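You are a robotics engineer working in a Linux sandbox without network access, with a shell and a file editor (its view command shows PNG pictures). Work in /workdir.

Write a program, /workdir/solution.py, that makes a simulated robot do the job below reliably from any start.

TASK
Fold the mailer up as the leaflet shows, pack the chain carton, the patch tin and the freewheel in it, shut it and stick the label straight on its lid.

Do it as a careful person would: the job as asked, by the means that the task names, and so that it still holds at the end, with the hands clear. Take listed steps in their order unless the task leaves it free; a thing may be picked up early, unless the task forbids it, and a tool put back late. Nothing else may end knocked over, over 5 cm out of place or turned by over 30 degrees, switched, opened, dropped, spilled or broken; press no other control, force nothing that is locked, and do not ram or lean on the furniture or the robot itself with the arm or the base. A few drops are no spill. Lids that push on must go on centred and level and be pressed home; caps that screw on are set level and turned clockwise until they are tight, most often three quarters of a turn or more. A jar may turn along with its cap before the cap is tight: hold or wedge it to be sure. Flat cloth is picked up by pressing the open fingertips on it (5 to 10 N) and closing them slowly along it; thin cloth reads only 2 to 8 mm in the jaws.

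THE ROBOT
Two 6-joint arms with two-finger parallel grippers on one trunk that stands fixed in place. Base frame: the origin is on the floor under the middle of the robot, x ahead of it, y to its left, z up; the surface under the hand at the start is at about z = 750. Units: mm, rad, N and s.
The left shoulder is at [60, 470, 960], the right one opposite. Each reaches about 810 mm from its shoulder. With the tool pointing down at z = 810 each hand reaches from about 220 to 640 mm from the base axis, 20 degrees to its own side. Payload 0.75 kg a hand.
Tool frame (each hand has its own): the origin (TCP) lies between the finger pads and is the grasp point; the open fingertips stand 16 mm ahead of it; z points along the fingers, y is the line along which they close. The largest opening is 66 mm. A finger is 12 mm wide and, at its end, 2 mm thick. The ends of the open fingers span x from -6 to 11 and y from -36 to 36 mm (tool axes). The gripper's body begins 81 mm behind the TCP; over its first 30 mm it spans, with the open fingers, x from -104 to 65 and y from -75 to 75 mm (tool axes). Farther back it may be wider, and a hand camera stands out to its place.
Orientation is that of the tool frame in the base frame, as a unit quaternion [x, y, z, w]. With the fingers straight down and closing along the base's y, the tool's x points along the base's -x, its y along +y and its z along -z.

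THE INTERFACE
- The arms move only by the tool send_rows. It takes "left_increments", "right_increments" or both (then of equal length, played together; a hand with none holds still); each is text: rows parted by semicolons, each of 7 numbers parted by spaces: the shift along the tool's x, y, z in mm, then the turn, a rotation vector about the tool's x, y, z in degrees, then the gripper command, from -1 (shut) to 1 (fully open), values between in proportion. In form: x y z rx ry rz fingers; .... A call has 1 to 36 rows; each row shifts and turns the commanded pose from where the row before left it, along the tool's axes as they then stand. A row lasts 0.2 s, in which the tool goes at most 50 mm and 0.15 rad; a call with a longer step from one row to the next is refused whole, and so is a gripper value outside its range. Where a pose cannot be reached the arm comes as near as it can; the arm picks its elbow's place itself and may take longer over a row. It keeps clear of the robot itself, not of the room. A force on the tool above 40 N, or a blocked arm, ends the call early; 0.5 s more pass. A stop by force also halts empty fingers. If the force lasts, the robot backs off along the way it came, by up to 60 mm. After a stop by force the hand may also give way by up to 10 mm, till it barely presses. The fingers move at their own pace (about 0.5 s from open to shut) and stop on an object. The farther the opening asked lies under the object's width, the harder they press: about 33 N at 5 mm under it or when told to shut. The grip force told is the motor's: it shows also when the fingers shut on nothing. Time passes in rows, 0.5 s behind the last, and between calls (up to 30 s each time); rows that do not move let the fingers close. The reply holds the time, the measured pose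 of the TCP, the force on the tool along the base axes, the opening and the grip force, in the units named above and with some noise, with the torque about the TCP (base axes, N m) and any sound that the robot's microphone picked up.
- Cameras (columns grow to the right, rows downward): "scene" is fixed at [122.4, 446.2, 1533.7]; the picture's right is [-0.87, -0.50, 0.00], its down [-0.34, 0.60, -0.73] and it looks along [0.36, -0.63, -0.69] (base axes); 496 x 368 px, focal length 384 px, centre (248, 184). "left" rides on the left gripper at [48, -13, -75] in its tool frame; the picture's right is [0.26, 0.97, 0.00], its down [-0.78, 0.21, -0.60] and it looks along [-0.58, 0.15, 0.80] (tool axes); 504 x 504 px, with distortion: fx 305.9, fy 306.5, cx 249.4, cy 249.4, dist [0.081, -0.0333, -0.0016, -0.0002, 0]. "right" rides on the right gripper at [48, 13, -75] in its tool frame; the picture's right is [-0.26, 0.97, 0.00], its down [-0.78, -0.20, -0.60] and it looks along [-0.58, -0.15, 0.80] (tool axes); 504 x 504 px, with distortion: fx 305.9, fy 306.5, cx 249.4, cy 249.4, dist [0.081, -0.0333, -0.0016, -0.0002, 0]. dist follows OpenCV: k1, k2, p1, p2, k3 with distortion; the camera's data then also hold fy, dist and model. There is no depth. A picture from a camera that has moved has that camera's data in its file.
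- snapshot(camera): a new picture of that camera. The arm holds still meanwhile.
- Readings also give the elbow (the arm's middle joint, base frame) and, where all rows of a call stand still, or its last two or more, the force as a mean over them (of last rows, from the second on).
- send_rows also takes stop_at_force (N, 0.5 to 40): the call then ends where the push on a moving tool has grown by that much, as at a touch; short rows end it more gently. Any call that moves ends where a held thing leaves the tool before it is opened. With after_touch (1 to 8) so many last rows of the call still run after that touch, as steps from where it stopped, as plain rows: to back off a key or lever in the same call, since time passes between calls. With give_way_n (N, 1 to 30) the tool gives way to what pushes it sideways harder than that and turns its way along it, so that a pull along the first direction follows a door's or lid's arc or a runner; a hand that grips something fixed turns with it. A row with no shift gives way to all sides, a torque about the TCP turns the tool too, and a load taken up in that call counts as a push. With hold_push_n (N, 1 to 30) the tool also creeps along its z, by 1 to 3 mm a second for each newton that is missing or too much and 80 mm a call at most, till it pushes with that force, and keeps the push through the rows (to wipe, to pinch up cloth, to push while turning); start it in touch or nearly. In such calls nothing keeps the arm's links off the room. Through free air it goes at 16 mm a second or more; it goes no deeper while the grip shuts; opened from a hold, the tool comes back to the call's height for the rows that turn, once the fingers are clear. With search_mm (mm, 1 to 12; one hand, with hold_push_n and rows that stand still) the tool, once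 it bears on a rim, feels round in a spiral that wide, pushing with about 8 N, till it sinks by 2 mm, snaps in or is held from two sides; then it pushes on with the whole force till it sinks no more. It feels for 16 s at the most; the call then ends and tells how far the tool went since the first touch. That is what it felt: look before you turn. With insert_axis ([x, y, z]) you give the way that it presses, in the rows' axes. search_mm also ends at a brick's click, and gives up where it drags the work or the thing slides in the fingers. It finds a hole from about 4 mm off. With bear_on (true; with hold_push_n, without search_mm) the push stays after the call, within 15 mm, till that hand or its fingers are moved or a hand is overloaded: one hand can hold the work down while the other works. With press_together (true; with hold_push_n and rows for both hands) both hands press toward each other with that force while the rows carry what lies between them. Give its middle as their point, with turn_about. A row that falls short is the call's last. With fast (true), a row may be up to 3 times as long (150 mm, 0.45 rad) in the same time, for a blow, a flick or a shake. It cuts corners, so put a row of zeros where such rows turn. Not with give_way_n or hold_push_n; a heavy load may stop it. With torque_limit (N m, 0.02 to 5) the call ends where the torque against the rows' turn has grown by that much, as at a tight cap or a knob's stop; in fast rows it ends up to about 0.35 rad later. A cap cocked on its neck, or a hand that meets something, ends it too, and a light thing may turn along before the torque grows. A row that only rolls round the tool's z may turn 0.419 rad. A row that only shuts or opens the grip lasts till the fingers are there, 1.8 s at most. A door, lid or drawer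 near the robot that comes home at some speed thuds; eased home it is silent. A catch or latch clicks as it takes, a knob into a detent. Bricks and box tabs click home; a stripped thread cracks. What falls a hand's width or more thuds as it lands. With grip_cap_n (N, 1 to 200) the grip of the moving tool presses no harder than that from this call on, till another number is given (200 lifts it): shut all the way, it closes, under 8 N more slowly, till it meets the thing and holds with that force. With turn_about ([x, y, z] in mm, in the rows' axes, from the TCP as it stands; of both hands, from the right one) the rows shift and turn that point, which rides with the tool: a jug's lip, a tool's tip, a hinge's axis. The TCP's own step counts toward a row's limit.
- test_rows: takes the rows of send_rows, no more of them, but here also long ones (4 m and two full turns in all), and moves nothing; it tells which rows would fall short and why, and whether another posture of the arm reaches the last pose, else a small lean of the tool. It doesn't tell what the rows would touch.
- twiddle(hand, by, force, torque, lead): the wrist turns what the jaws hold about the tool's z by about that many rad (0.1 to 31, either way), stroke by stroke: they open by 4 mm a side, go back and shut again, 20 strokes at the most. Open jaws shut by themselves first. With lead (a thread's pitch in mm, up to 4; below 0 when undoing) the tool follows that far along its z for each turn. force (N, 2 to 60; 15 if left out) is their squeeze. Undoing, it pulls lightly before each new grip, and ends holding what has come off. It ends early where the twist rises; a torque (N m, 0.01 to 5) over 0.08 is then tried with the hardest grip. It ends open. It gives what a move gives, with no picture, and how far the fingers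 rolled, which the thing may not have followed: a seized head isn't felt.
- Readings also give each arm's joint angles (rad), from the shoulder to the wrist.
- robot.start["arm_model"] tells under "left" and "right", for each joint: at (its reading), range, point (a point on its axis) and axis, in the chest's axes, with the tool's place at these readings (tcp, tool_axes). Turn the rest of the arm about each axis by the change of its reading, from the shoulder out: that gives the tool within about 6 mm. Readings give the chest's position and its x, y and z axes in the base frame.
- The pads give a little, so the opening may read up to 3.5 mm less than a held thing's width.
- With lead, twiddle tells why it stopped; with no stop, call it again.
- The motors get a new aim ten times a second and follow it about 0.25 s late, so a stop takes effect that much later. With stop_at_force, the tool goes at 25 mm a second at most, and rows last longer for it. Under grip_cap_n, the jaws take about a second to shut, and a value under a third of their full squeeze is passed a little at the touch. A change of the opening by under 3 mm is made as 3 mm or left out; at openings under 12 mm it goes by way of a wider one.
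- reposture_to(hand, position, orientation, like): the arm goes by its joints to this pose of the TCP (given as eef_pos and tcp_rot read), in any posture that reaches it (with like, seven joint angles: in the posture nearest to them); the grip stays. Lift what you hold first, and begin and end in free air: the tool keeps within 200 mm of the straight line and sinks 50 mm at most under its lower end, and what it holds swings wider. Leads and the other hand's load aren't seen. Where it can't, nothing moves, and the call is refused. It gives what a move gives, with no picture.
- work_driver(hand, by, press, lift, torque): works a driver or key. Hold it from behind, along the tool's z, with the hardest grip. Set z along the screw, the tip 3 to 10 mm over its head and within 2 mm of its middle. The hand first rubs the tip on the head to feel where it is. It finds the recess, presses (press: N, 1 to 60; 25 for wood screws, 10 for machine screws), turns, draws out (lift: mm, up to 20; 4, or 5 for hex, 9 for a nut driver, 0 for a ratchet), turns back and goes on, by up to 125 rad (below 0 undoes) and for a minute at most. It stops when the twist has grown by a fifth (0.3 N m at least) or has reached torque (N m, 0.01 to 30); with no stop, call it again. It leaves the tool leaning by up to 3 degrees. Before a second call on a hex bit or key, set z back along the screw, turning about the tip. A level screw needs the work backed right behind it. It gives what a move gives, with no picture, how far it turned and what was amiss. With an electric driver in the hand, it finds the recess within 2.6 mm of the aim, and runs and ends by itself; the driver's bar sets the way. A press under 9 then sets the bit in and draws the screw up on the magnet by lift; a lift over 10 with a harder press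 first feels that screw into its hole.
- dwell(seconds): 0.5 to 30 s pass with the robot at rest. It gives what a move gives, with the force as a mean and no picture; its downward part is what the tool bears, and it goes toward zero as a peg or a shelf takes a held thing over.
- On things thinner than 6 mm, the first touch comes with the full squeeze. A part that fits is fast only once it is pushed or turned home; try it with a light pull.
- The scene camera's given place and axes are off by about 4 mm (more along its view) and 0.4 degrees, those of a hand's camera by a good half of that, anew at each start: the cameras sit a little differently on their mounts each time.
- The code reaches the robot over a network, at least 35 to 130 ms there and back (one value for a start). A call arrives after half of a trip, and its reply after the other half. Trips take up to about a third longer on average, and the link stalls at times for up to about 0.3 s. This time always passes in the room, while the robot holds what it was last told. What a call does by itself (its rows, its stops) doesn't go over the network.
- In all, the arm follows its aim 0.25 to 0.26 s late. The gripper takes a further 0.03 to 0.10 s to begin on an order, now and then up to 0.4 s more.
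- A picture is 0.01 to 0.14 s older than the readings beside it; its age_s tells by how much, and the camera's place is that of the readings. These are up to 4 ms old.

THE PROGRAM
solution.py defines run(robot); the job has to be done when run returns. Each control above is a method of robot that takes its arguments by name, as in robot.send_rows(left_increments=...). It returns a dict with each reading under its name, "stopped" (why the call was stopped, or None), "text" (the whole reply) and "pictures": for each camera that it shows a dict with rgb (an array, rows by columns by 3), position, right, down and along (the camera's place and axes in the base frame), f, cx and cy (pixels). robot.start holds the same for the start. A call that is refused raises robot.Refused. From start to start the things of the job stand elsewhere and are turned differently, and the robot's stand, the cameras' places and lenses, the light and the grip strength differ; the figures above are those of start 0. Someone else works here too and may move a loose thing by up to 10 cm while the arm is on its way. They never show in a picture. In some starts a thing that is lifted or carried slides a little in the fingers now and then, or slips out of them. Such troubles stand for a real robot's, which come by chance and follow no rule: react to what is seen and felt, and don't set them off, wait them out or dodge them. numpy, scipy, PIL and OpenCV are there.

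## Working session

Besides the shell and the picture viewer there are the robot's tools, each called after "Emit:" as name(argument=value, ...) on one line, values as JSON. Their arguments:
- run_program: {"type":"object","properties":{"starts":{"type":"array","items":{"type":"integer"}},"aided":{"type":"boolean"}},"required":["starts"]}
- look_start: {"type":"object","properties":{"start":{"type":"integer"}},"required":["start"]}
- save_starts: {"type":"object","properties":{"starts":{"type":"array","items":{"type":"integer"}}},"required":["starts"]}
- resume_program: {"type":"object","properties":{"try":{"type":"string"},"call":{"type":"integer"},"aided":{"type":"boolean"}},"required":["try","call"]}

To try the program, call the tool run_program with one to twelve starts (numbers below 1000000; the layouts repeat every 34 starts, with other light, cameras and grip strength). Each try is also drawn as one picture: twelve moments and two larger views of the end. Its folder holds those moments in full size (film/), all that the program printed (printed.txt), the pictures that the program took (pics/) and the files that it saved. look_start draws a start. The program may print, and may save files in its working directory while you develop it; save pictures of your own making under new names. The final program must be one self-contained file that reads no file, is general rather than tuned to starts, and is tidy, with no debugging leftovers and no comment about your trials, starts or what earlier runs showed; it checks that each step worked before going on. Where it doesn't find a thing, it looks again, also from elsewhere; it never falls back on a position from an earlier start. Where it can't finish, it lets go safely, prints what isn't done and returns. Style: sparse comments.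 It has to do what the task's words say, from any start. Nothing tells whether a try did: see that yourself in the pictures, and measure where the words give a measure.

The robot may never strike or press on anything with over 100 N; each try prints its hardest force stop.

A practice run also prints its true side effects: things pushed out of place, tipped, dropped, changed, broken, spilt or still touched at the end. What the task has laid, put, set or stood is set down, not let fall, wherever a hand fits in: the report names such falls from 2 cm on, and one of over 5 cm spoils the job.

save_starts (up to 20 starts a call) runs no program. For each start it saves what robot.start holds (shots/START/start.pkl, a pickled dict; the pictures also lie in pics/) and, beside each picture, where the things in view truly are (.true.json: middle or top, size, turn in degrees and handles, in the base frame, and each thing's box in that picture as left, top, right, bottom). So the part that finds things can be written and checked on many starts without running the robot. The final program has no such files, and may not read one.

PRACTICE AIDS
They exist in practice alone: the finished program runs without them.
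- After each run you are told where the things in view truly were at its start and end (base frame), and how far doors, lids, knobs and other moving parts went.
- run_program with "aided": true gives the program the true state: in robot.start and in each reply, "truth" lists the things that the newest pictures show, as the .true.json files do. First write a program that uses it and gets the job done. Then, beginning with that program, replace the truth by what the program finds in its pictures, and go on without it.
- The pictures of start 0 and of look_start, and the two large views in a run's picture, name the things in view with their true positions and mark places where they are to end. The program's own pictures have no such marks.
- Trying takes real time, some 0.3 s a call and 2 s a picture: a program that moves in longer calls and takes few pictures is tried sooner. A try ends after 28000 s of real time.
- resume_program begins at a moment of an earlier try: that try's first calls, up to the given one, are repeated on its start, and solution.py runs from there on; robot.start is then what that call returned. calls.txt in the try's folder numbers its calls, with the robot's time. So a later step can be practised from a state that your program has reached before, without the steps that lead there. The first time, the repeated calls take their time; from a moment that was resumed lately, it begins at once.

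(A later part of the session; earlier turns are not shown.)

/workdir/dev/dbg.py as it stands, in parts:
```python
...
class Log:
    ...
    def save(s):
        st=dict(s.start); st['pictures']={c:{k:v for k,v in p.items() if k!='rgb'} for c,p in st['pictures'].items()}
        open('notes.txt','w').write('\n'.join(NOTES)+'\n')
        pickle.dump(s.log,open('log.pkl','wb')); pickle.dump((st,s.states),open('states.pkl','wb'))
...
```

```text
truly, at the end (base frame, mm): label middle [384.0, -46.0, 814.0], turned -90.0 degrees; mailer right wall top middle [380.0, -113.0, 815.0], turned to 86.7 degrees (shut 90.0, open 0.0); mailer right outer wall middle [380.0, -117.0, 783.0], turned to 89.6 degrees (shut 90.0, open 0.0); mailer right inner wall middle [380.0, -110.0, 784.0], turned to 92.6 degrees (shut 90.0, open 0.0); mailer right lid wing middle [381.0, -106.0, 789.0], turned to 89.0 degrees (shut 90.0, open 0.0); mailer left wall top middle [378.0, 67.0, 814.0], turned to 93.8 degrees (shut 90.0, open 0.0); mailer left outer wall middle [378.0, 70.0, 783.0], turned to 89.6 degrees (shut 90.0, open 0.0); mailer left inner wall middle [378.0, 63.0, 783.0], turned to 85.5 degrees (shut 90.0, open 0.0); mailer left lid wing middle [380.0, 55.0, 789.0], turned to 98.3 degrees (shut 90.0, open 0.0); mailer lid middle [380.0, -23.0, 812.0], turned to 91.5 degrees (shut 90.0, open 0.0); mailer front wall middle [322.0, -24.0, 783.0], turned to 89.4 degrees (shut 90.0, open 0.0); mailer tuck flap middle [326.0, -24.0, 782.0], turned to 88.1 degrees (shut 90.0, open 0.0); mailer back wall middle [435.0, -23.0, 783.0], turned to 90.9 degrees (shut 90.0, open 0.0); label feeder middle [573.0, -507.0, 787.0], turned -115.0 degrees; mailer leaflet middle [767.0, -174.0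, 883.0], turned -87.0 degrees
truly, parts that move: mailer left front ear turns from 90 (shut) to 0 (open) degrees: -0 at the start, -59.1 to 152.7 on the way, 89.5 at the end; mailer left inner wall turns from 90 (shut) to 0 (open) degrees: 0 at the start, -0.1 to 109.9 on the way, 85.5 at the end; mailer left wall top turns from 90 (shut) to 0 (open) degrees: 0 at the start, -0.1 to 98.7 on the way, 93.8 at the end; mailer left outer wall turns from 90 (shut) to 0 (open) degrees: -0 at the start, -0 to 90.5 on the way, 89.6 at the end; mailer front wall turns from 90 (shut) to 0 (open) degrees: 0 at the start, 0 to 154.8 on the way, 89.4 at the end; mailer back wall turns from 90 (shut) to 0 (open) degrees: -0 at the start, -0.1 to 91.2 on the way, 90.9 at the end; mailer right outer wall turns from 90 (shut) to 0 (open) degrees: -0 at the start, -0.1 to 91 on the way, 89.6 at the end; mailer right back ear turns from 90 (shut) to 0 (open) degrees: 0 at the start, -0.1 to 172 on the way, 89.5 at the end
Trying again: the freewheel has slipped out.
The mailer is folded, packed, shut and labelled.

start 374: the program ran to its end; ended at 1419 s after 513 calls; force stops 0; side effects: none; picture: runs/172_start374/film.png
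truly, at the start (base frame, mm): mailer middle [432.0, -256.0, 751.0], turned -90.0 degrees; chain carton middle [341.0, 152.0, 759.0], turned -83.0 degrees; mailer inside top [436.0, -256.0, 753.0], turned -90.0 degrees; patch tin middle [535.0, 88.0, 758.0], turned 38.0 degrees; freewheel middle [519.0, -24.0, 758.0], turned 11.0 degrees; label middle [598.0, -476.0, 825.0], turned -91.0 degrees; mailer left inner wall middle [431.0, -62.0, 751.0], turned to 0.0 degrees (shut 90.0, open 0.0); mailer left wall top middle [431.0, -96.0, 751.0], turned to 0.0 degrees (shut 90.0, open 0.0); mailer left front ear middle [345.0, -141.0, 751.0], turned to -0.0 degrees (shut 90.0, open 0.0); mailer left outer wall middle [432.0, -131.0, 751.0], turned to -0.0 degrees (shut 90.0, open 0.0); mailer right outer wall middle [432.0, -381.0, 751.0], turned to -0.0 degrees (shut 90.0, open 0.0); mailer right wall top middle [432.0, -416.0, 751.0], turned to 0.0 degrees (shut 90.0, open 0.0); mailer right front ear middle [345.0, -371.0, 751.0], turned to -0.0 degrees (shut 90.0, open 0.0); mailer right inner wall middle [432.0, -450.0, 751.0], turned to 0.0 degrees (shut 90.0, open 0.0); mailer right back ear middle [518.0, -371.0, 751.0], turned to 0.0 degrees (shut 90.0, open 0.0); mailer left back ear middle [518.0, -141.0, 751.0], turned to 0.0 degrees (shut 90.0, open 0.0)
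truly, at the end (base frame, mm): mailer middle [381.0, -32.0, 751.0], turned -89.0 degrees; label middle [386.0, -53.0, 814.0], turned -88.0 degrees; mailer right wall top middle [383.0, -123.0, 815.0], turned to 85.8 degrees (shut 90.0, open 0.0); mailer right outer wall middle [383.0, -126.0, 783.0], turned to 89.6 degrees (shut 90.0, open 0.0); mailer right lid wing middle [384.0, -115.0, 789.0], turned to 89.0 degrees (shut 90.0, open 0.0); mailer right inner wall middle [383.0, -119.0, 784.0], turned to 93.5 degrees (shut 90.0, open 0.0); mailer left wall top middle [379.0, 58.0, 814.0], turned to 94.3 degrees (shut 90.0, open 0.0); mailer left outer wall middle [379.0, 61.0, 783.0], turned to 89.6 degrees (shut 90.0, open 0.0); mailer left inner wall middle [379.0, 54.0, 783.0], turned to 85.0 degrees (shut 90.0, open 0.0); mailer left lid wing middle [381.0, 48.0, 789.0], turned to 95.3 degrees (shut 90.0, open 0.0); mailer lid middle [382.0, -32.0, 812.0], turned to 91.5 degrees (shut 90.0, open 0.0); mailer front wall middle [324.0, -34.0, 783.0], turned to 89.4 degrees (shut 90.0, open 0.0); mailer tuck flap middle [327.0, -34.0, 782.0], turned to 88.1 degrees (shut 90.0, open 0.0); mailer back wall middle [437.0, -31.0, 783.0], turned to 90.9 degrees (shut 90.0, open 0.0); label feeder middle [639.0, -477.0, 787.0], turned -91.0 degrees
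truly, parts that move: mailer left inner wall turns from 90 (shut) to 0 (open) degrees: 0 at the start, 0 to 109.7 on the way, 85 at the end; mailer left wall top turns from 90 (shut) to 0 (open) degrees: 0 at the start, -0.1 to 98.4 on the way, 94.3 at the end; mailer left front ear turns from 90 (shut) to 0 (open) degrees: -0 at the start, -45.1 to 150.5 on the way, 89.5 at the end; mailer left outer wall turns from 90 (shut) to 0 (open) degrees: -0 at the start, -0.1 to 90.4 on the way, 89.6 at the end; mailer right outer wall turns from 90 (shut) to 0 (open) degrees: -0 at the start, -0 to 92.3 on the way, 89.6 at the end; mailer right wall top turns from 90 (shut) to 0 (open) degrees: 0 at the start, -0.7 to 97.4 on the way, 85.8 at the end; mailer right front ear turns from 90 (shut) to 0 (open) degrees: -0 at the start, -36.9 to 156.2 on the way, 89.5 at the end; mailer right inner wall turns from 90 (shut) to 0 (open) degrees: 0 at the start, 0 to 110.7 on the way, 93.5 at the end
The mailer is folded, packed, shut and labelled.

start 375: the program ran to its end; ended at 1321 s after 479 calls; force stops 0; side effects: none; picture: runs/172_start375/film.png
truly, at the start (base frame, mm): mailer middle [314.0, -102.0, 751.0], turned -92.0 degrees; chain carton middle [556.0, 174.0, 759.0], turned 26.0 degrees; mailer inside top [318.0, -102.0, 753.0], turned -92.0 degrees; patch tin middle [273.0, 184.0, 758.0], turned 103.0 degrees; freewheel middle [395.0, 204.0, 758.0], turned 118.0 degrees; label middle [508.0, -374.0, 825.0], turned -80.0 degrees; mailer left inner wall middle [320.0, 92.0, 751.0], turned to 0.0 degrees (shut 90.0, open 0.0); mailer left wall top middle [319.0, 58.0, 751.0], turned to 0.0 degrees (shut 90.0, open 0.0); mailer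 left outer wall middle [318.0, 23.0, 751.0], turned to -0.0 degrees (shut 90.0, open 0.0); mailer left back ear middle [404.0, 10.0, 751.0], turned to 0.0 degrees (shut 90.0, open 0.0); mailer left front ear middle [231.0, 15.0, 751.0], turned to -0.0 degrees (shut 90.0, open 0.0); mailer left lid wing middle [492.0, -2.0, 751.0], turned to 0.0 degrees (shut 90.0, open 0.0); mailer right outer wall middle [310.0, -227.0, 751.0], turned to -0.0 degrees (shut 90.0, open 0.0); mailer right wall top middle [309.0, -262.0, 751.0], turned to 0.0 degrees (shut 90.0, open 0.0); mailer right front ear middle [224.0, -215.0, 751.0], turned to -0.0 degrees (shut 90.0, open 0.0); mailer right back ear middle [397.0, -220.0, 751.0], turned to 0.0 degrees (shut 90.0, open 0.0)
truly, at the end (base frame, mm): mailer middle [380.0, -27.0, 751.0], turned -90.0 degrees; label middle [384.0, -43.0, 814.0], turned -89.0 degrees; mailer right wall top middle [381.0, -117.0, 815.0], turned to 86.0 degrees (shut 90.0, open 0.0); mailer right outer wall middle [381.0, -120.0, 783.0], turned to 89.6 degrees (shut 90.0, open 0.0); mailer right lid wing middle [382.0, -109.0, 789.0], turned to 89.0 degrees (shut 90.0, open 0.0); mailer right inner wall middle [381.0, -113.0, 784.0], turned to 93.3 degrees (shut 90.0, open 0.0); mailer left wall top middle [379.0, 63.0, 815.0], turned to 88.4 degrees (shut 90.0, open 0.0); mailer left outer wall middle [379.0, 67.0, 783.0], turned to 89.6 degrees (shut 90.0, open 0.0); mailer left inner wall middle [379.0, 59.0, 784.0], turned to 91.0 degrees (shut 90.0, open 0.0); mailer left lid wing middle [381.0, 53.0, 789.0], turned to 95.1 degrees (shut 90.0, open 0.0); mailer lid middle [381.0, -27.0, 812.0], turned to 91.5 degrees (shut 90.0, open 0.0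); label feeder middle [548.0, -367.0, 787.0], turned -80.0 degrees; mailer front wall middle [323.0, -27.0, 783.0], turned to 89.4 degrees (shut 90.0, open 0.0); mailer tuck flap middle [326.0, -27.0, 782.0], turned to 88.1 degrees (shut 90.0, open 0.0); mailer back wall middle [436.0, -26.0, 783.0], turned to 90.9 degrees (shut 90.0, open 0.0); mailer leaflet middle [771.0, -91.0, 883.0], turned -87.0 degrees
truly, parts that move: mailer left inner wall turns from 90 (shut) to 0 (open) degrees: 0 at the start, 0 to 107.5 on the way, 91 at the end; mailer left wall top turns from 90 (shut) to 0 (open) degrees: 0 at the start, -0.1 to 99.7 on the way, 88.4 at the end; mailer left outer wall turns from 90 (shut) to 0 (open) degrees: -0 at the start, -0 to 90.4 on the way, 89.6 at the end; mailer left back ear turns from 90 (shut) to 0 (open) degrees: 0 at the start, 0 to 172 on the way, 89.5 at the end; mailer left front ear turns from 90 (shut) to 0 (open) degrees: -0 at the start, -44.6 to 154.1 on the way, 89.5 at the end; mailer left lid wing turns from 90 (shut) to 0 (open) degrees: 0 at the start, -0.4 to 161.6 on the way, 95.1 at the end; mailer right outer wall turns from 90 (shut) to 0 (open) degrees: -0 at the start, -0.1 to 91 on the way, 89.6 at the end; mailer right wall top turns from 90 (shut) to 0 (open) degrees: 0 at the start, -0.7 to 98.4 on the way, 86 at the end
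The mailer is folded, packed, shut and labelled.

start 376: the program ran to its end; ended at 1384 s after 487 calls; force stops 0; side effects: none; picture: runs/172_start376/film.png
truly, at the start (base frame, mm): mailer middle [324.0, -147.0, 751.0], turned -121.0 degrees; chain carton middle [341.0, 189.0, 759.0], turned 117.0 degrees; mailer inside top [328.0, -149.0, 753.0], turned -121.0 degrees; patch tin middle [461.0, 279.0, 758.0], turned 153.0 degrees; freewheel middle [591.0, 78.0, 758.0], turned -110.0 degrees; label middle [531.0, -399.0, 825.0], turned -118.0 degrees; mailer left front ear middle [308.0, -3.0, 751.0], turned to -0.0 degrees (shut 90.0, open 0.0); mailer left inner wall middle [423.0, 20.0, 751.0], turned to 0.0 degrees (shut 90.0, open 0.0); mailer left wall top middle [406.0, -9.0, 751.0], turned to 0.0 degrees (shut 90.0, open 0.0); mailer left outer wall middle [388.0, -39.0, 751.0], turned to -0.0 degrees (shut 90.0, open 0.0); mailer right lid wing middle [421.0, -326.0, 751.0], turned to 0.0 degrees (shut 90.0, open 0.0); mailer right back ear middle [340.0, -290.0, 751.0], turned to 0.0 degrees (shut 90.0, open 0.0); mailer lid middle [474.0, -236.0, 751.0], turned to -0.0 degrees (shut 90.0, open 0.0); mailer back wall middle [400.0, -192.0, 751.0], turned to -0.0 degrees (shut 90.0, open 0.0); mailer tuck flap middle [545.0, -278.0, 751.0], turned to -0.0 degrees (shut 90.0, open 0.0); mailer right outer wall middle [260.0, -254.0, 751.0], turned to -0.0 degrees (shut 90.0, open 0.0)
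truly, at the end (base frame, mm): mailer middle [377.0, -23.0, 751.0], turned -91.0 degrees; label middle [382.0, -44.0, 814.0], turned -91.0 degrees; mailer right wall top middle [376.0, -113.0, 815.0], turned to 84.6 degrees (shut 90.0, open 0.0); mailer right outer wall middle [376.0, -116.0, 783.0], turned to 89.6 degrees (shut 90.0, open 0.0); mailer right lid wing middle [377.0, -105.0, 789.0], turned to 89.0 degrees (shut 90.0, open 0.0); mailer right inner wall middle [376.0, -109.0, 784.0], turned to 94.7 degrees (shut 90.0, open 0.0); mailer left wall top middle [378.0, 68.0, 814.0], turned to 93.3 degrees (shut 90.0, open 0.0); mailer left outer wall middle [378.0, 71.0, 783.0], turned to 89.6 degrees (shut 90.0, open 0.0); mailer left inner wall middle [378.0, 64.0, 783.0], turned to 86.1 degrees (shut 90.0, open 0.0); mailer left lid wing middle [379.0, 56.0, 789.0], turned to 98.1 degrees (shut 90.0, open 0.0); mailer lid middle [378.0, -23.0, 812.0], turned to 91.5 degrees (shut 90.0, open 0.0); mailer front wall middle [320.0, -22.0, 783.0], turned to 89.4 degrees (shut 90.0, open 0.0); mailer tuck flap middle [323.0, -22.0, 782.0], turned to 88.1 degrees (shut 90.0, open 0.0); mailer back wall middle [433.0, -23.0, 783.0], turned to 90.9 degrees (shut 90.0, open 0.0); label feeder middle [566.0, -419.0, 787.0], turned -118.0 degrees; mailer leaflet middle [778.0, -194.0, 883.0], turned -89.0 degrees
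truly, parts that move: mailer left front ear turns from 90 (shut) to 0 (open) degrees: -0 at the start, -55.4 to 149.7 on the way, 89.5 at the end; mailer left inner wall turns from 90 (shut) to 0 (open) degrees: 0 at the start, 0 to 110.9 on the way, 86.1 at the end; mailer left wall top turns from 90 (shut) to 0 (open) degrees: 0 at the start, -1 to 98.2 on the way, 93.3 at the end; mailer left outer wall turns from 90 (shut) to 0 (open) degrees: -0 at the start, -0.1 to 90.4 on the way, 89.6 at the end; mailer right lid wing turns from 90 (shut) to 0 (open) degrees: 0 at the start, -5.4 to 100.8 on the way, 89 at the end; mailer right back ear turns from 90 (shut) to 0 (open) degrees: 0 at the start, -0.1 to 172 on the way, 89.7 at the end; mailer lid turns from 90 (shut) to 0 (open) degrees: -0 at the start, -57.5 to 91.5 on the way, 91.5 at the end; mailer back wall turns from 90 (shut) to 0 (open) degrees: -0 at the start, -0.1 to 92.4 on the way, 90.9 at the end
The mailer is folded, packed, shut and labelled.
```

View /workdir/runs/172_start369/film.png

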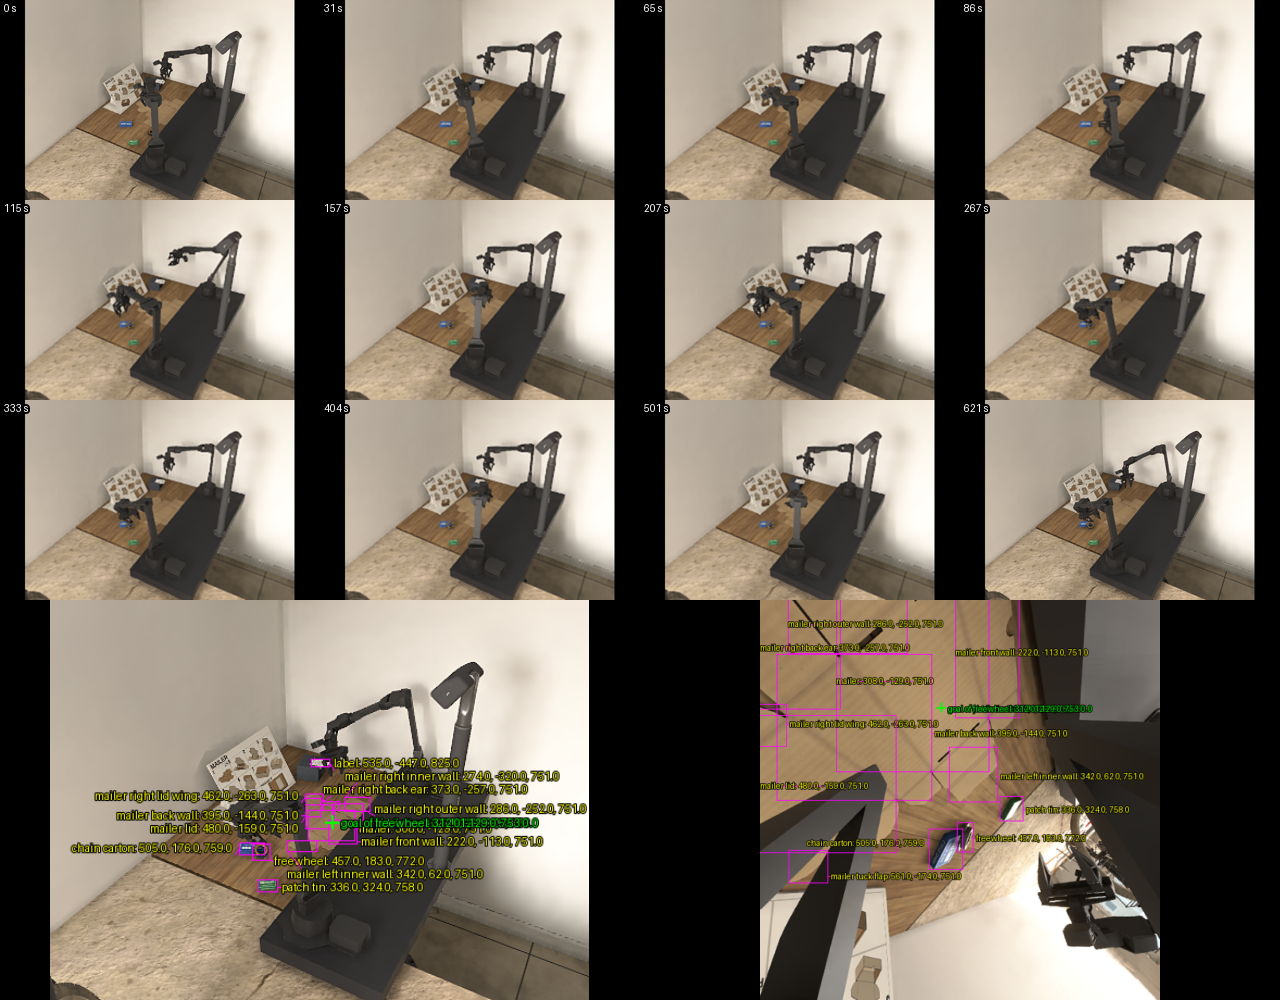

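```bash
cd /workdir && cp solution.py tmp/solution_172.py && rm -rf src_172 && cp -r src src_172 && cat src/h_pack.py && ls runs/172_start369 runs/172_start369/pics | head -80
```

```text
# size; place in the mailer as u, v, z and turn; the grip's offset, height, width and lean
Item = namedtuple('Item', 'size spot grip')
ITEMS = {
    'patch tin': Item((70, 40, 17), (-32, 4, 0, 90), (0, 2, 40, 12)),
    'freewheel': Item((68, 68, 17), (40, 4, 0, 90), (25, 2, 17, 17)),
    'chain carton': Item((100, 52, 18), (0, -2, 17, 0), (0, 4, 52, 18))}
ITEM_VIEWS = (.58, .18, 1.7, .63, .52, 2.74), (.78, .49, 1.06, .15, 1.89, .42), (.24, .12, 1.47, .46, 1.97, .35)
ITEM_AREA, EASY_REACH = Place(440, 130, 0), 545
BLANK_POINTS = np.vstack([MARKS, np.argwhere(PANEL_MAP[::20, ::20].T >= 0) * 20 - 310])


def footprint(name, place):
    half = np.array(ITEMS[name].size[:2]) / 2
    points = grid(*(np.linspace(-h, h, 9) for h in half)).reshape(-1, 2)
    if name == 'freewheel':
        points *= np.minimum(1, half[0] / (np.linalg.norm(points, axis=1, keepdims=True) + 1e-9))
    return place.flat(points, 0)


def course(start, end):
    return [Place(*xyt) for xyt in np.linspace(start.xyt, end.xyt, 6)]


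def clearance(name, place, obstacles):
    """How far a thing is from the nearest of some (points, margin)."""
    half, round_off = np.array(ITEMS[name].size[:2]) / 2, 34 * (name == 'freewheel')
    return min(np.linalg.norm(np.maximum(np.abs(place.local(points)[:, :2]) - half + round_off, 0), axis=1).min()
               - round_off - margin for points, margin in obstacles)


class Packer(Closer):
    def __init__(self, robot):
        super().__init__(robot)
        self.items, self.packed, self.botched, self.carried, self.left_edge = {}, [], [], None, None

    def survey(self):
        """Find the things that still lie on the table."""
        self.stand_by(-1, height=190)
        views, wanted = [], [name for name in ITEMS if name not in self.packed]
        for q in ITEM_VIEWS + FIRST_VIEWS['left']:
            self.swing(left=[q])
            views.append(self.look('left'))
            if len(views) >= len(ITEM_VIEWS):
                found = {name: max((find_pattern(v, name, ITEMS[name].size[2], ITEM_AREA, 300) for v in views),
                                   key=lambda f: f[0]) for name in wanted}
                self.items = {name: place for name, (score, place) in found.items() if score > .7}
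                if len(self.items) == len(wanted):
                    break
        return views

    def need(self, names):
        if any(name not in self.items for name in names):
            self.survey()
        for name in names:
            if name not in self.items:
                raise Failed('the %s is not to be seen' % name)

    def obstacles(self):
        return np.vstack([outline_points(self.box, self.folds), TRUNK_EDGE])

    def neighbours(self, name, margin=22):
        return [(footprint(other, place), margin) for other, place in self.items.items() if other != name]

    def free_place(self, name, obstacles, on_the_way=None):
        """A place in easy reach and off the obstacles. With obstacles on the way, one that the thing can slide to."""
        now, places = self.items[name], []
        for x, y in grid(np.arange(300, 610, 8), np.arange(60, 380, 8)).reshape(-1, 2):
            out = vec(x, y) - self.arms['left'].points[0, :2]
            radial = np.arctan2(out[1], out[0])
            for yaw in now.xyt[2:] if on_the_way else (0, np.pi / 2, radial):
                place = Place(x, y, yaw)
                points = footprint(name, place)
                reach = EASY_REACH + 45 * (1 if name == 'freewheel' else max(np.cos(2 * (yaw - radial)), 0))
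                on_table = points[:, 0].min() >= 275 and points[:, 1].max() <= min(self.left_edge - 9, 320)
                if on_table and np.linalg.norm(out) <= reach:
                    room = np.clip(clearance(name, place, obstacles), -8 if on_the_way else -99, 3)
                    travel = np.linalg.norm(place.origin - now.origin) / (25 if on_the_way else 400)
                    places.append((room + points[:, 1].min() / 40 + x / 200 - travel, place))
        best = -np.inf, None
        for score, place in sorted(places, key=lambda x: -x[0]):
            if on_the_way and score > best[0]:
                score += 3 * min(0, *(clearance(name, at, on_the_way) for at in course(now, place)[1:]))
            if score > best[0] and any(self.grips(name, place, 0, flip) for flip in (1, -1)):
                best = score, place
        return best[1]

    def slide(self, name, goal):
        """Draw a thing nearer with the shut fingers on its top."""
        now = self.items[name]
        grip = unit(goal.origin - now.origin) * (17 if name == 'freewheel' else 8) + ITEMS[name].size[2] * EZ
        points, solid = np.linspace(now.origin, goal.origin, 5) + grip, self.obstacles()
        ways = [[(p, self.leaning(-1, p) @ rot(EZ, roll)) for p in points] for roll in (0, 45, -45, 90, -90)]
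        way = max(ways, key=lambda way: min(20, *(gap(p + z * EZ, R, solid) for p, R in way for z in (0, 40))))
        self.reach(-1, (points[0] + 25 * EZ, way[0][1], 0), 70, solid)
        self.do(-1, [way[0], pushing(-7 * EZ)], 8)
        self.do(-1, way[1:], 10, rest=1)
        self.note('slid')
        self.do(-1, [EASE, (points[-1] + 40 * EZ,)], 15)
        self.items[name] = goal

    def item_grip(self, name, place, flip, z=0):
        offset, height, _, lean = ITEMS[name].grip
        return place((0, offset, z + height)), place.R @ rot(EY, -lean) @ frame(-EZ, flip * EY)

    def grips(self, name, place, z, flip):
        """The turns of a thing's frame at which the hand can hold it in a place, each with the arm's posture.
        A grip that has failed twice is left out."""
        arm, solid, found = self.arms['left'], self.obstacles(), []
        for turn in np.radians(np.arange(0, 360, 360 if z else 30 if name == 'freewheel' else 180)):
            p, R = self.item_grip(name, place.turned(turn), flip, z)
            if sum(np.linalg.norm(p - p0) < 15 and np.trace(R @ R0.T) > 2.8 for p0, R0 in self.botched) > 1:
                continue
            room = min(gap(x, R, solid) for x in (p, p + 35 * EZ, p - 70 * R[:, 2]))
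            if room > 12 and (p + OPEN_FINGERS @ R.T)[:, 0].min() > 184:
                q = [arm.posture(x, R) for x in (p, p + 100 * EZ, p - 70 * R[:, 2] + 50 * EZ)]
                if all(x is not None for x in q) and (z or arm.margin(q[0]) > .04):
                    found.append((turn, q[0]))
        return found

    def choose_grip(self, name, goal, z):
        """The turns of the thing's and the goal's frames, and the hand's way round, with the least joint motion."""
        options = [(np.abs(q0 - q1).sum() + 3 * abs(q0[3]) + abs(q1[3]), a, b, flip) for flip in (1, -1)
                   for (a, q0), (b, q1) in product(self.grips(name, self.items[name], 0, flip),
                                                   self.grips(name, goal, z, flip))]
        return min(options)[1:] if options else None

    def close_look(self, name, place):
        score, seen = find_pattern(self.look('left'), name, ITEMS[name].size[2], place, 30)
        change = (seen.xyt[2] - place.xyt[2] + np.pi / 2) % np.pi - np.pi / 2
        self.note('close %.2f %s' % (score, (seen.xyt - place.xyt) * [1, 1, 57.3]))
        if score < .6 or abs(change) > .3:
            raise Failed('the %s is no longer where it was' % name)
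        return Place(*seen.xyt[:2], place.xyt[2] + change)

    def take(self, name, turn, flip):
        """Pick a thing up after two close looks."""
        width, place = ITEMS[name].grip[2], self.items[name].turned(turn)
        p, R = self.item_grip(name, place, flip)
        self.botched.append((p, R))
        self.reach(-1, (p - 70 * R[:, 2], R, 66), 110, self.obstacles())
        place = self.close_look(name, place)
        p, R = self.item_grip(name, place, flip)
        self.go(15, left=[(p + 28 * EZ, R, 66)])
        if np.linalg.norm(self.close_look(name, place).origin - place.origin) > 6:
            raise Failed('the %s is no longer where it was' % name)
        way = [jaws(min(width + 20, 66)), PAUSE, (p + 6 * EZ,), (p,), pushing(-3 * EZ), jaws(0, 0 * EZ)]
        self.do(-1, way, 8, rest=5)
        self.note('gripped')
        if not self.holds(name) or self.arms['left'].width > width + 5:
            raise Failed('the %s is not in the fingers' % name)
        self.carried = name, p, R
        self.do(-1, [(p + 15 * EZ,)], 8, rest=2)
        self.check_grip(name)
        self.botched.pop()

    def holds(self, name):
        return self.arms['left'].width > ITEMS[name].grip[2] - 11

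    def check_grip(self, name):
        if not self.holds(name):
            raise Failed('the %s has slipped out' % name)

    def put(self, name, p, rise, highest=99):
        """Lower a thing step by step till it rests, and let it go."""
        arm = self.arms['left']
        for z in [*np.arange(arm.aim[0][2] - p[2] - 12, 4, -12), 0]:
            self.check_grip(name)
            self.do(-1, [(p + z * EZ,)], 8, rest=1)
            if arm.pose[0][2] - arm.aim[0][2] > 6:
                break
        if arm.pose[0][2] - p[2] > highest:
            raise Failed('the %s does not go in' % name)
        self.do(-1, [(p + z * EZ, None, None, -3 * EZ)], 8, rest=1)
        self.note('down %d' % z)
        self.check_grip(name)
        self.carried = None
        self.do(-1, [jaws(ITEMS[name].grip[2] + 8, 0 * EZ), PAUSE, PAUSE, (p + max(rise, z + 20) * EZ,)], 15)

    def put_back(self):
        """Set what the left hand still carries down where it came from."""
        if self.carried and self.holds(self.carried[0]):
            name, p, R = self.carried
            if self.box.local(self.arms['left'].pose[0])[0] > -170:
                above = np.r_[self.arms['left'].pose[0][:2], TABLE + 95]
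                self.go(20, left=[(above, None, 0, 0 * EZ), (self.at(-1, 190, -15, 90),)])
            self.reach(-1, (p + 40 * EZ, R, 0), 40, self.obstacles())
            self.put(name, p, 45)
        self.carried = None

    def park(self, name, goal):
        grip = self.choose_grip(name, goal, 0)
        self.take(name, grip[0], grip[2])
        p, R = self.item_grip(name, goal.turned(grip[1]), grip[2])
        self.reach(-1, (p + 42 * EZ, R, 0), 42, self.obstacles())
        self.put(name, p, 45)
        self.items[name] = goal

    def clear_table(self, spot):
        """Take the things out of the room that the folding needs."""
        flat = [(self.box.flat(BLANK_POINTS, 0), 6)]
        halfway = Place(*(self.box.xyt + spot.xyt) / 2)
        needed = flat + [(halfway.flat(BLANK_POINTS, 0), 6), (spot.flat(BLANK_POINTS, 0), 12),
                         (spot.flat(vec((-150, 84), (-150, -84), (-232, 0)), 0), 24)]
        for _ in range(10):
            self.need(ITEMS)
            in_the_way = [name for name, place in self.items.items() if clearance(name, place, needed) < -4]
            if not in_the_way:
                return
            name = min(in_the_way, key=lambda n: self.from_shoulder(-1, self.items[n].origin))
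            goal = self.free_place(name, needed + self.neighbours(name))
            if clearance(name, goal, needed + self.neighbours(name)) < -3:
                name = min((n for n in ITEMS if n != name),
                           key=lambda n: footprint(n, self.items[n])[:, 1].min() + 999 * (n in in_the_way))
                goal = self.free_place(name, needed + self.neighbours(name))
            if self.choose_grip(name, goal, 0):
                self.park(name, goal)
                if in_the_way != [name]:
                    continue
            else:
                self.slide(name, self.free_place(name, needed + self.neighbours(name), flat + self.neighbours(name, 8)))
            self.survey()
        raise Failed('the table is not cleared')

    def berth(self, name):
        u, v, _, turn = ITEMS[name].spot
        return Place(*self.box((u, v, 0))[:2], self.box.xyt[2] + np.radians(turn))

    def look_inside(self):
        """Count as packed what shows in the box, on its floor or on the other things."""
        above = self.aim_camera('left', self.at(-1, 65, -5, 20), -EZ, 230, self.towards(-1, 1, 0, 0))
        self.reach(-1, (*above, 66), 190)
        view = self.look('left')
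        for name, item in ITEMS.items():
            found = [find_pattern(view, name, z + CARD + item.size[2], self.box, 60) for z in (0, 17, 34)]
            score, place = max(found, key=lambda f: f[0])
            self.note('inside %s %.2f %s' % (name, score, self.box.local(place.origin)))
            if score > .6 and abs(self.box.local(place.origin)[1]) < 40 and name not in self.packed:
                self.packed.append(name)
        self.stand_by(-1, height=190)

    def draw_nearer(self, name):
        """Slide a thing to where the hand can take it. A neighbour that bars the way is set aside first."""
        box = [(outline_points(self.box, self.folds), 30)]
        goal = self.free_place(name, box + self.neighbours(name), box + self.neighbours(name, 4))
        way = [(footprint(name, at), 2) for at in course(self.items[name], goal)[1:]] + [(footprint(name, goal), 15)]
        for other in [n for n in self.items if n != name and clearance(n, self.items[n], way) < 0]:
            aside = self.free_place(other, box + self.neighbours(other) + [(points, 22) for points, _ in way])
            if self.choose_grip(other, aside, 0):
                self.park(other, aside)
        self.slide(name, goal)
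        self.survey()

    def pack(self, name):
        """Carry a thing low to the box, lift it over the wall and set it down inside."""
        if name in self.packed:
            return
        z = ITEMS[name].spot[2] + CARD
        self.need([name])
        if not self.choose_grip(name, self.berth(name), z):
            self.draw_nearer(name)
            self.need([name])
        grip = self.choose_grip(name, self.berth(name), z)
        if not grip:
            raise Failed('the %s is out of reach' % name)
        start, end, flip = grip
        self.take(name, start, flip)
        R = self.item_grip(name, self.berth(name).turned(end), flip)[1]
        self.reach(-1, (self.at(-1, 235, -20, 40), R, 0), 40, self.obstacles())
        self.check_grip(name)
        self.sense(1)
        p, R = self.item_grip(name, self.berth(name).turned(end), flip, z)
        self.go(20, left=[(self.at(-1, 190, -15, 85), R), (p + (85 - z) * EZ,)])
        self.note('over')
        self.put(name, p, 85 - z, 42 - z)
        self.packed.append(name)
        del self.items[name]
        self.do(-1, [(self.at(-1, 190, -30, 100),)], 25)
        self.sense(1, -1)
runs/172_start369:
calls.txt
film
film.png
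pics
printed.txt
solution.py

runs/172_start369/pics:
000_left.json
000_left.png
000_right.json
000_right.png
000_scene.json
000_scene.png
003_right.json
003_right.png
006_right.json
006_right.png
009_right.json
009_right.png
011_right.json
011_right.png
015_left.json
015_left.png
018_left.json
018_left.png
020_left.json
020_left.png
023_left.json
023_left.png
027_right.json
027_right.png
033_left.json
033_left.png
036_left.json
036_left.png
038_left.json
038_left.png
041_left.json
041_left.png
043_left.json
043_left.png
057_right.json
057_right.png
061_right.json
061_right.png
066_left.json
066_left.png
069_left.json
069_left.png
071_left.json
071_left.png
073_left.json
073_left.png
076_left.json
076_left.png
078_left.json
078_left.png
081_left.json
081_left.png
085_left.json
085_left.png
087_left.json
087_left.png
089_left.json
089_left.png
092_left.json
092_left.png
094_left.json
094_left.png
096_left.json
096_left.png
099_left.json
099_left.png
106_right.json
106_right.png
110_right.json
110_right.png
115_left.json
```

```bash
cd /workdir && sed -n 40,75p runs/172_start369/calls.txt | cut -c1-170; python - <<'E'
from PIL import Image
ims=[Image.open(f'runs/172_start369/pics/{n}_left.png') for n in ('041','043','066','069','071','073')]
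W=Image.new('RGB',(504*3,504*2))
for i,im in enumerate(ims): W.paste(im,((i%3)*504,(i//3)*504))
W.save('tmp/v369.png')
E
grep -n "def find_pattern" -A48 src/*.py | cut -d- -f3- | cut -c1-140
```

```text
40 99.9 s send_rows
41 102.9 s send_rows
42 107.0 s send_rows
43 107.1 s snapshot
44 115.2 s send_rows
45 116.0 s send_rows
46 116.0 s snapshot
47 120.9 s send_rows
48 124.7 s send_rows
49 130.9 s send_rows
50 130.9 s snapshot
51 136.3 s send_rows
52 136.5 s snapshot
53 138.2 s send_rows
54 138.3 s snapshot
55 141.4 s send_rows
56 141.4 s snapshot
57 145.7 s send_rows
58 145.8 s snapshot
59 150.6 s send_rows
60 150.7 s snapshot
61 157.3 s send_rows
62 157.4 s snapshot
63 162.4 s send_rows
64 168.6 s send_rows
65 168.6 s snapshot
66 174.0 s send_rows
67 174.0 s snapshot
68 175.8 s send_rows
69 175.8 s snapshot
70 179.0 s send_rows
71 179.1 s snapshot
72 183.3 s send_rows
73 183.4 s snapshot
74 188.2 s send_rows
75 188.3 s snapshot
src/e_eye.py:80:def find_pattern(view, name, z, around, reach):
    """How well a thing whose top is at height z shows in a view, and its place."""
    score, (origin, R) = find_in_plane(view, name, (around((0, 0, z)), around.R), reach)
    return score, Place(*origin[:2], np.arctan2(R[1, 0], R[0, 0]))


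def table_colours(views, xs, ys):
    """Warmth and brightness of a grid on the table in each view, measured from those of the wood."""
    points, colours = Place(0, 0, 0).flat(grid(xs, ys), 0), []
    for view in views:
        warmth, blue = (view.flatten(x, points) for x in (view.logs[..., 0] - view.logs[..., 2], view.logs[..., 2]))
        seen = ~np.isnan(blue) & (xs < 600)
        if seen.sum() > 200:
            wood = seen & (warmth > np.percentile(warmth[seen], 80) - .15)
            colours.append((warmth - np.median(warmth[wood]), blue - np.median(blue[wood])))
    return np.array(colours).swapaxes(0, 1)


def table_end(views, xs, ys):
    """The row of a grid at which the wood ends."""
    warmth, blue = table_colours(views, xs, ys)
    wood, seen = ((np.abs(warmth) < .17) & (blue > -.4)).any(0).sum(1), (~np.isnan(blue)).any(0).sum(1)
    beyond = np.convolve(wood < .25 * seen + 1, np.ones(3))[2:] == 3
    beyond[:wood.argmax()] = False
    return np.append(ys[beyond], ys[-1])[0]


def room_behind(views, things):
    """How far back the table is free of the white leaflet behind the working spot."""
    xs, ys = np.arange(280, 720, 3), np.arange(-105, 280, 3)
    warmth, blue = table_colours(views, xs, ys)
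    paper = ((warmth < -.3) & (blue > .5)).any(0) & (ys < 85)[:, None] & (xs > 600)
    for thing in things:
        paper &= np.linalg.norm(grid(xs, ys) - thing.origin[:2], axis=2) > 75
    paper = cv2.morphologyEx(paper.astype(np.uint8), cv2.MORPH_OPEN, np.ones((9, 3), np.uint8))
    return np.append(xs[paper.any(0)], xs[-1])[0]


FOLD_RANGES = {'front': (0, 104), 'back': (0, 100), 'lid': (-51, 94), 'flap': (-15, 121), 'ear': (-45, 130),
               'outer': (0, 91), 'top': (0, 100), 'inner': (0, 100), 'wing': (-15, 130)}


class Edges:
    """Scores how well an outline in the room lies on the edges in a view."""

    def __init__(self, view, blur=1.0):
        self.pic, self.pose = view.pic, view.pose
        blue, warmth = view.logs[..., 2], view.logs[..., 0] - view.logs[..., 2]
        hand = ((warmth < .2) & (blue < np.log(105))).astype(np.uint8)
```

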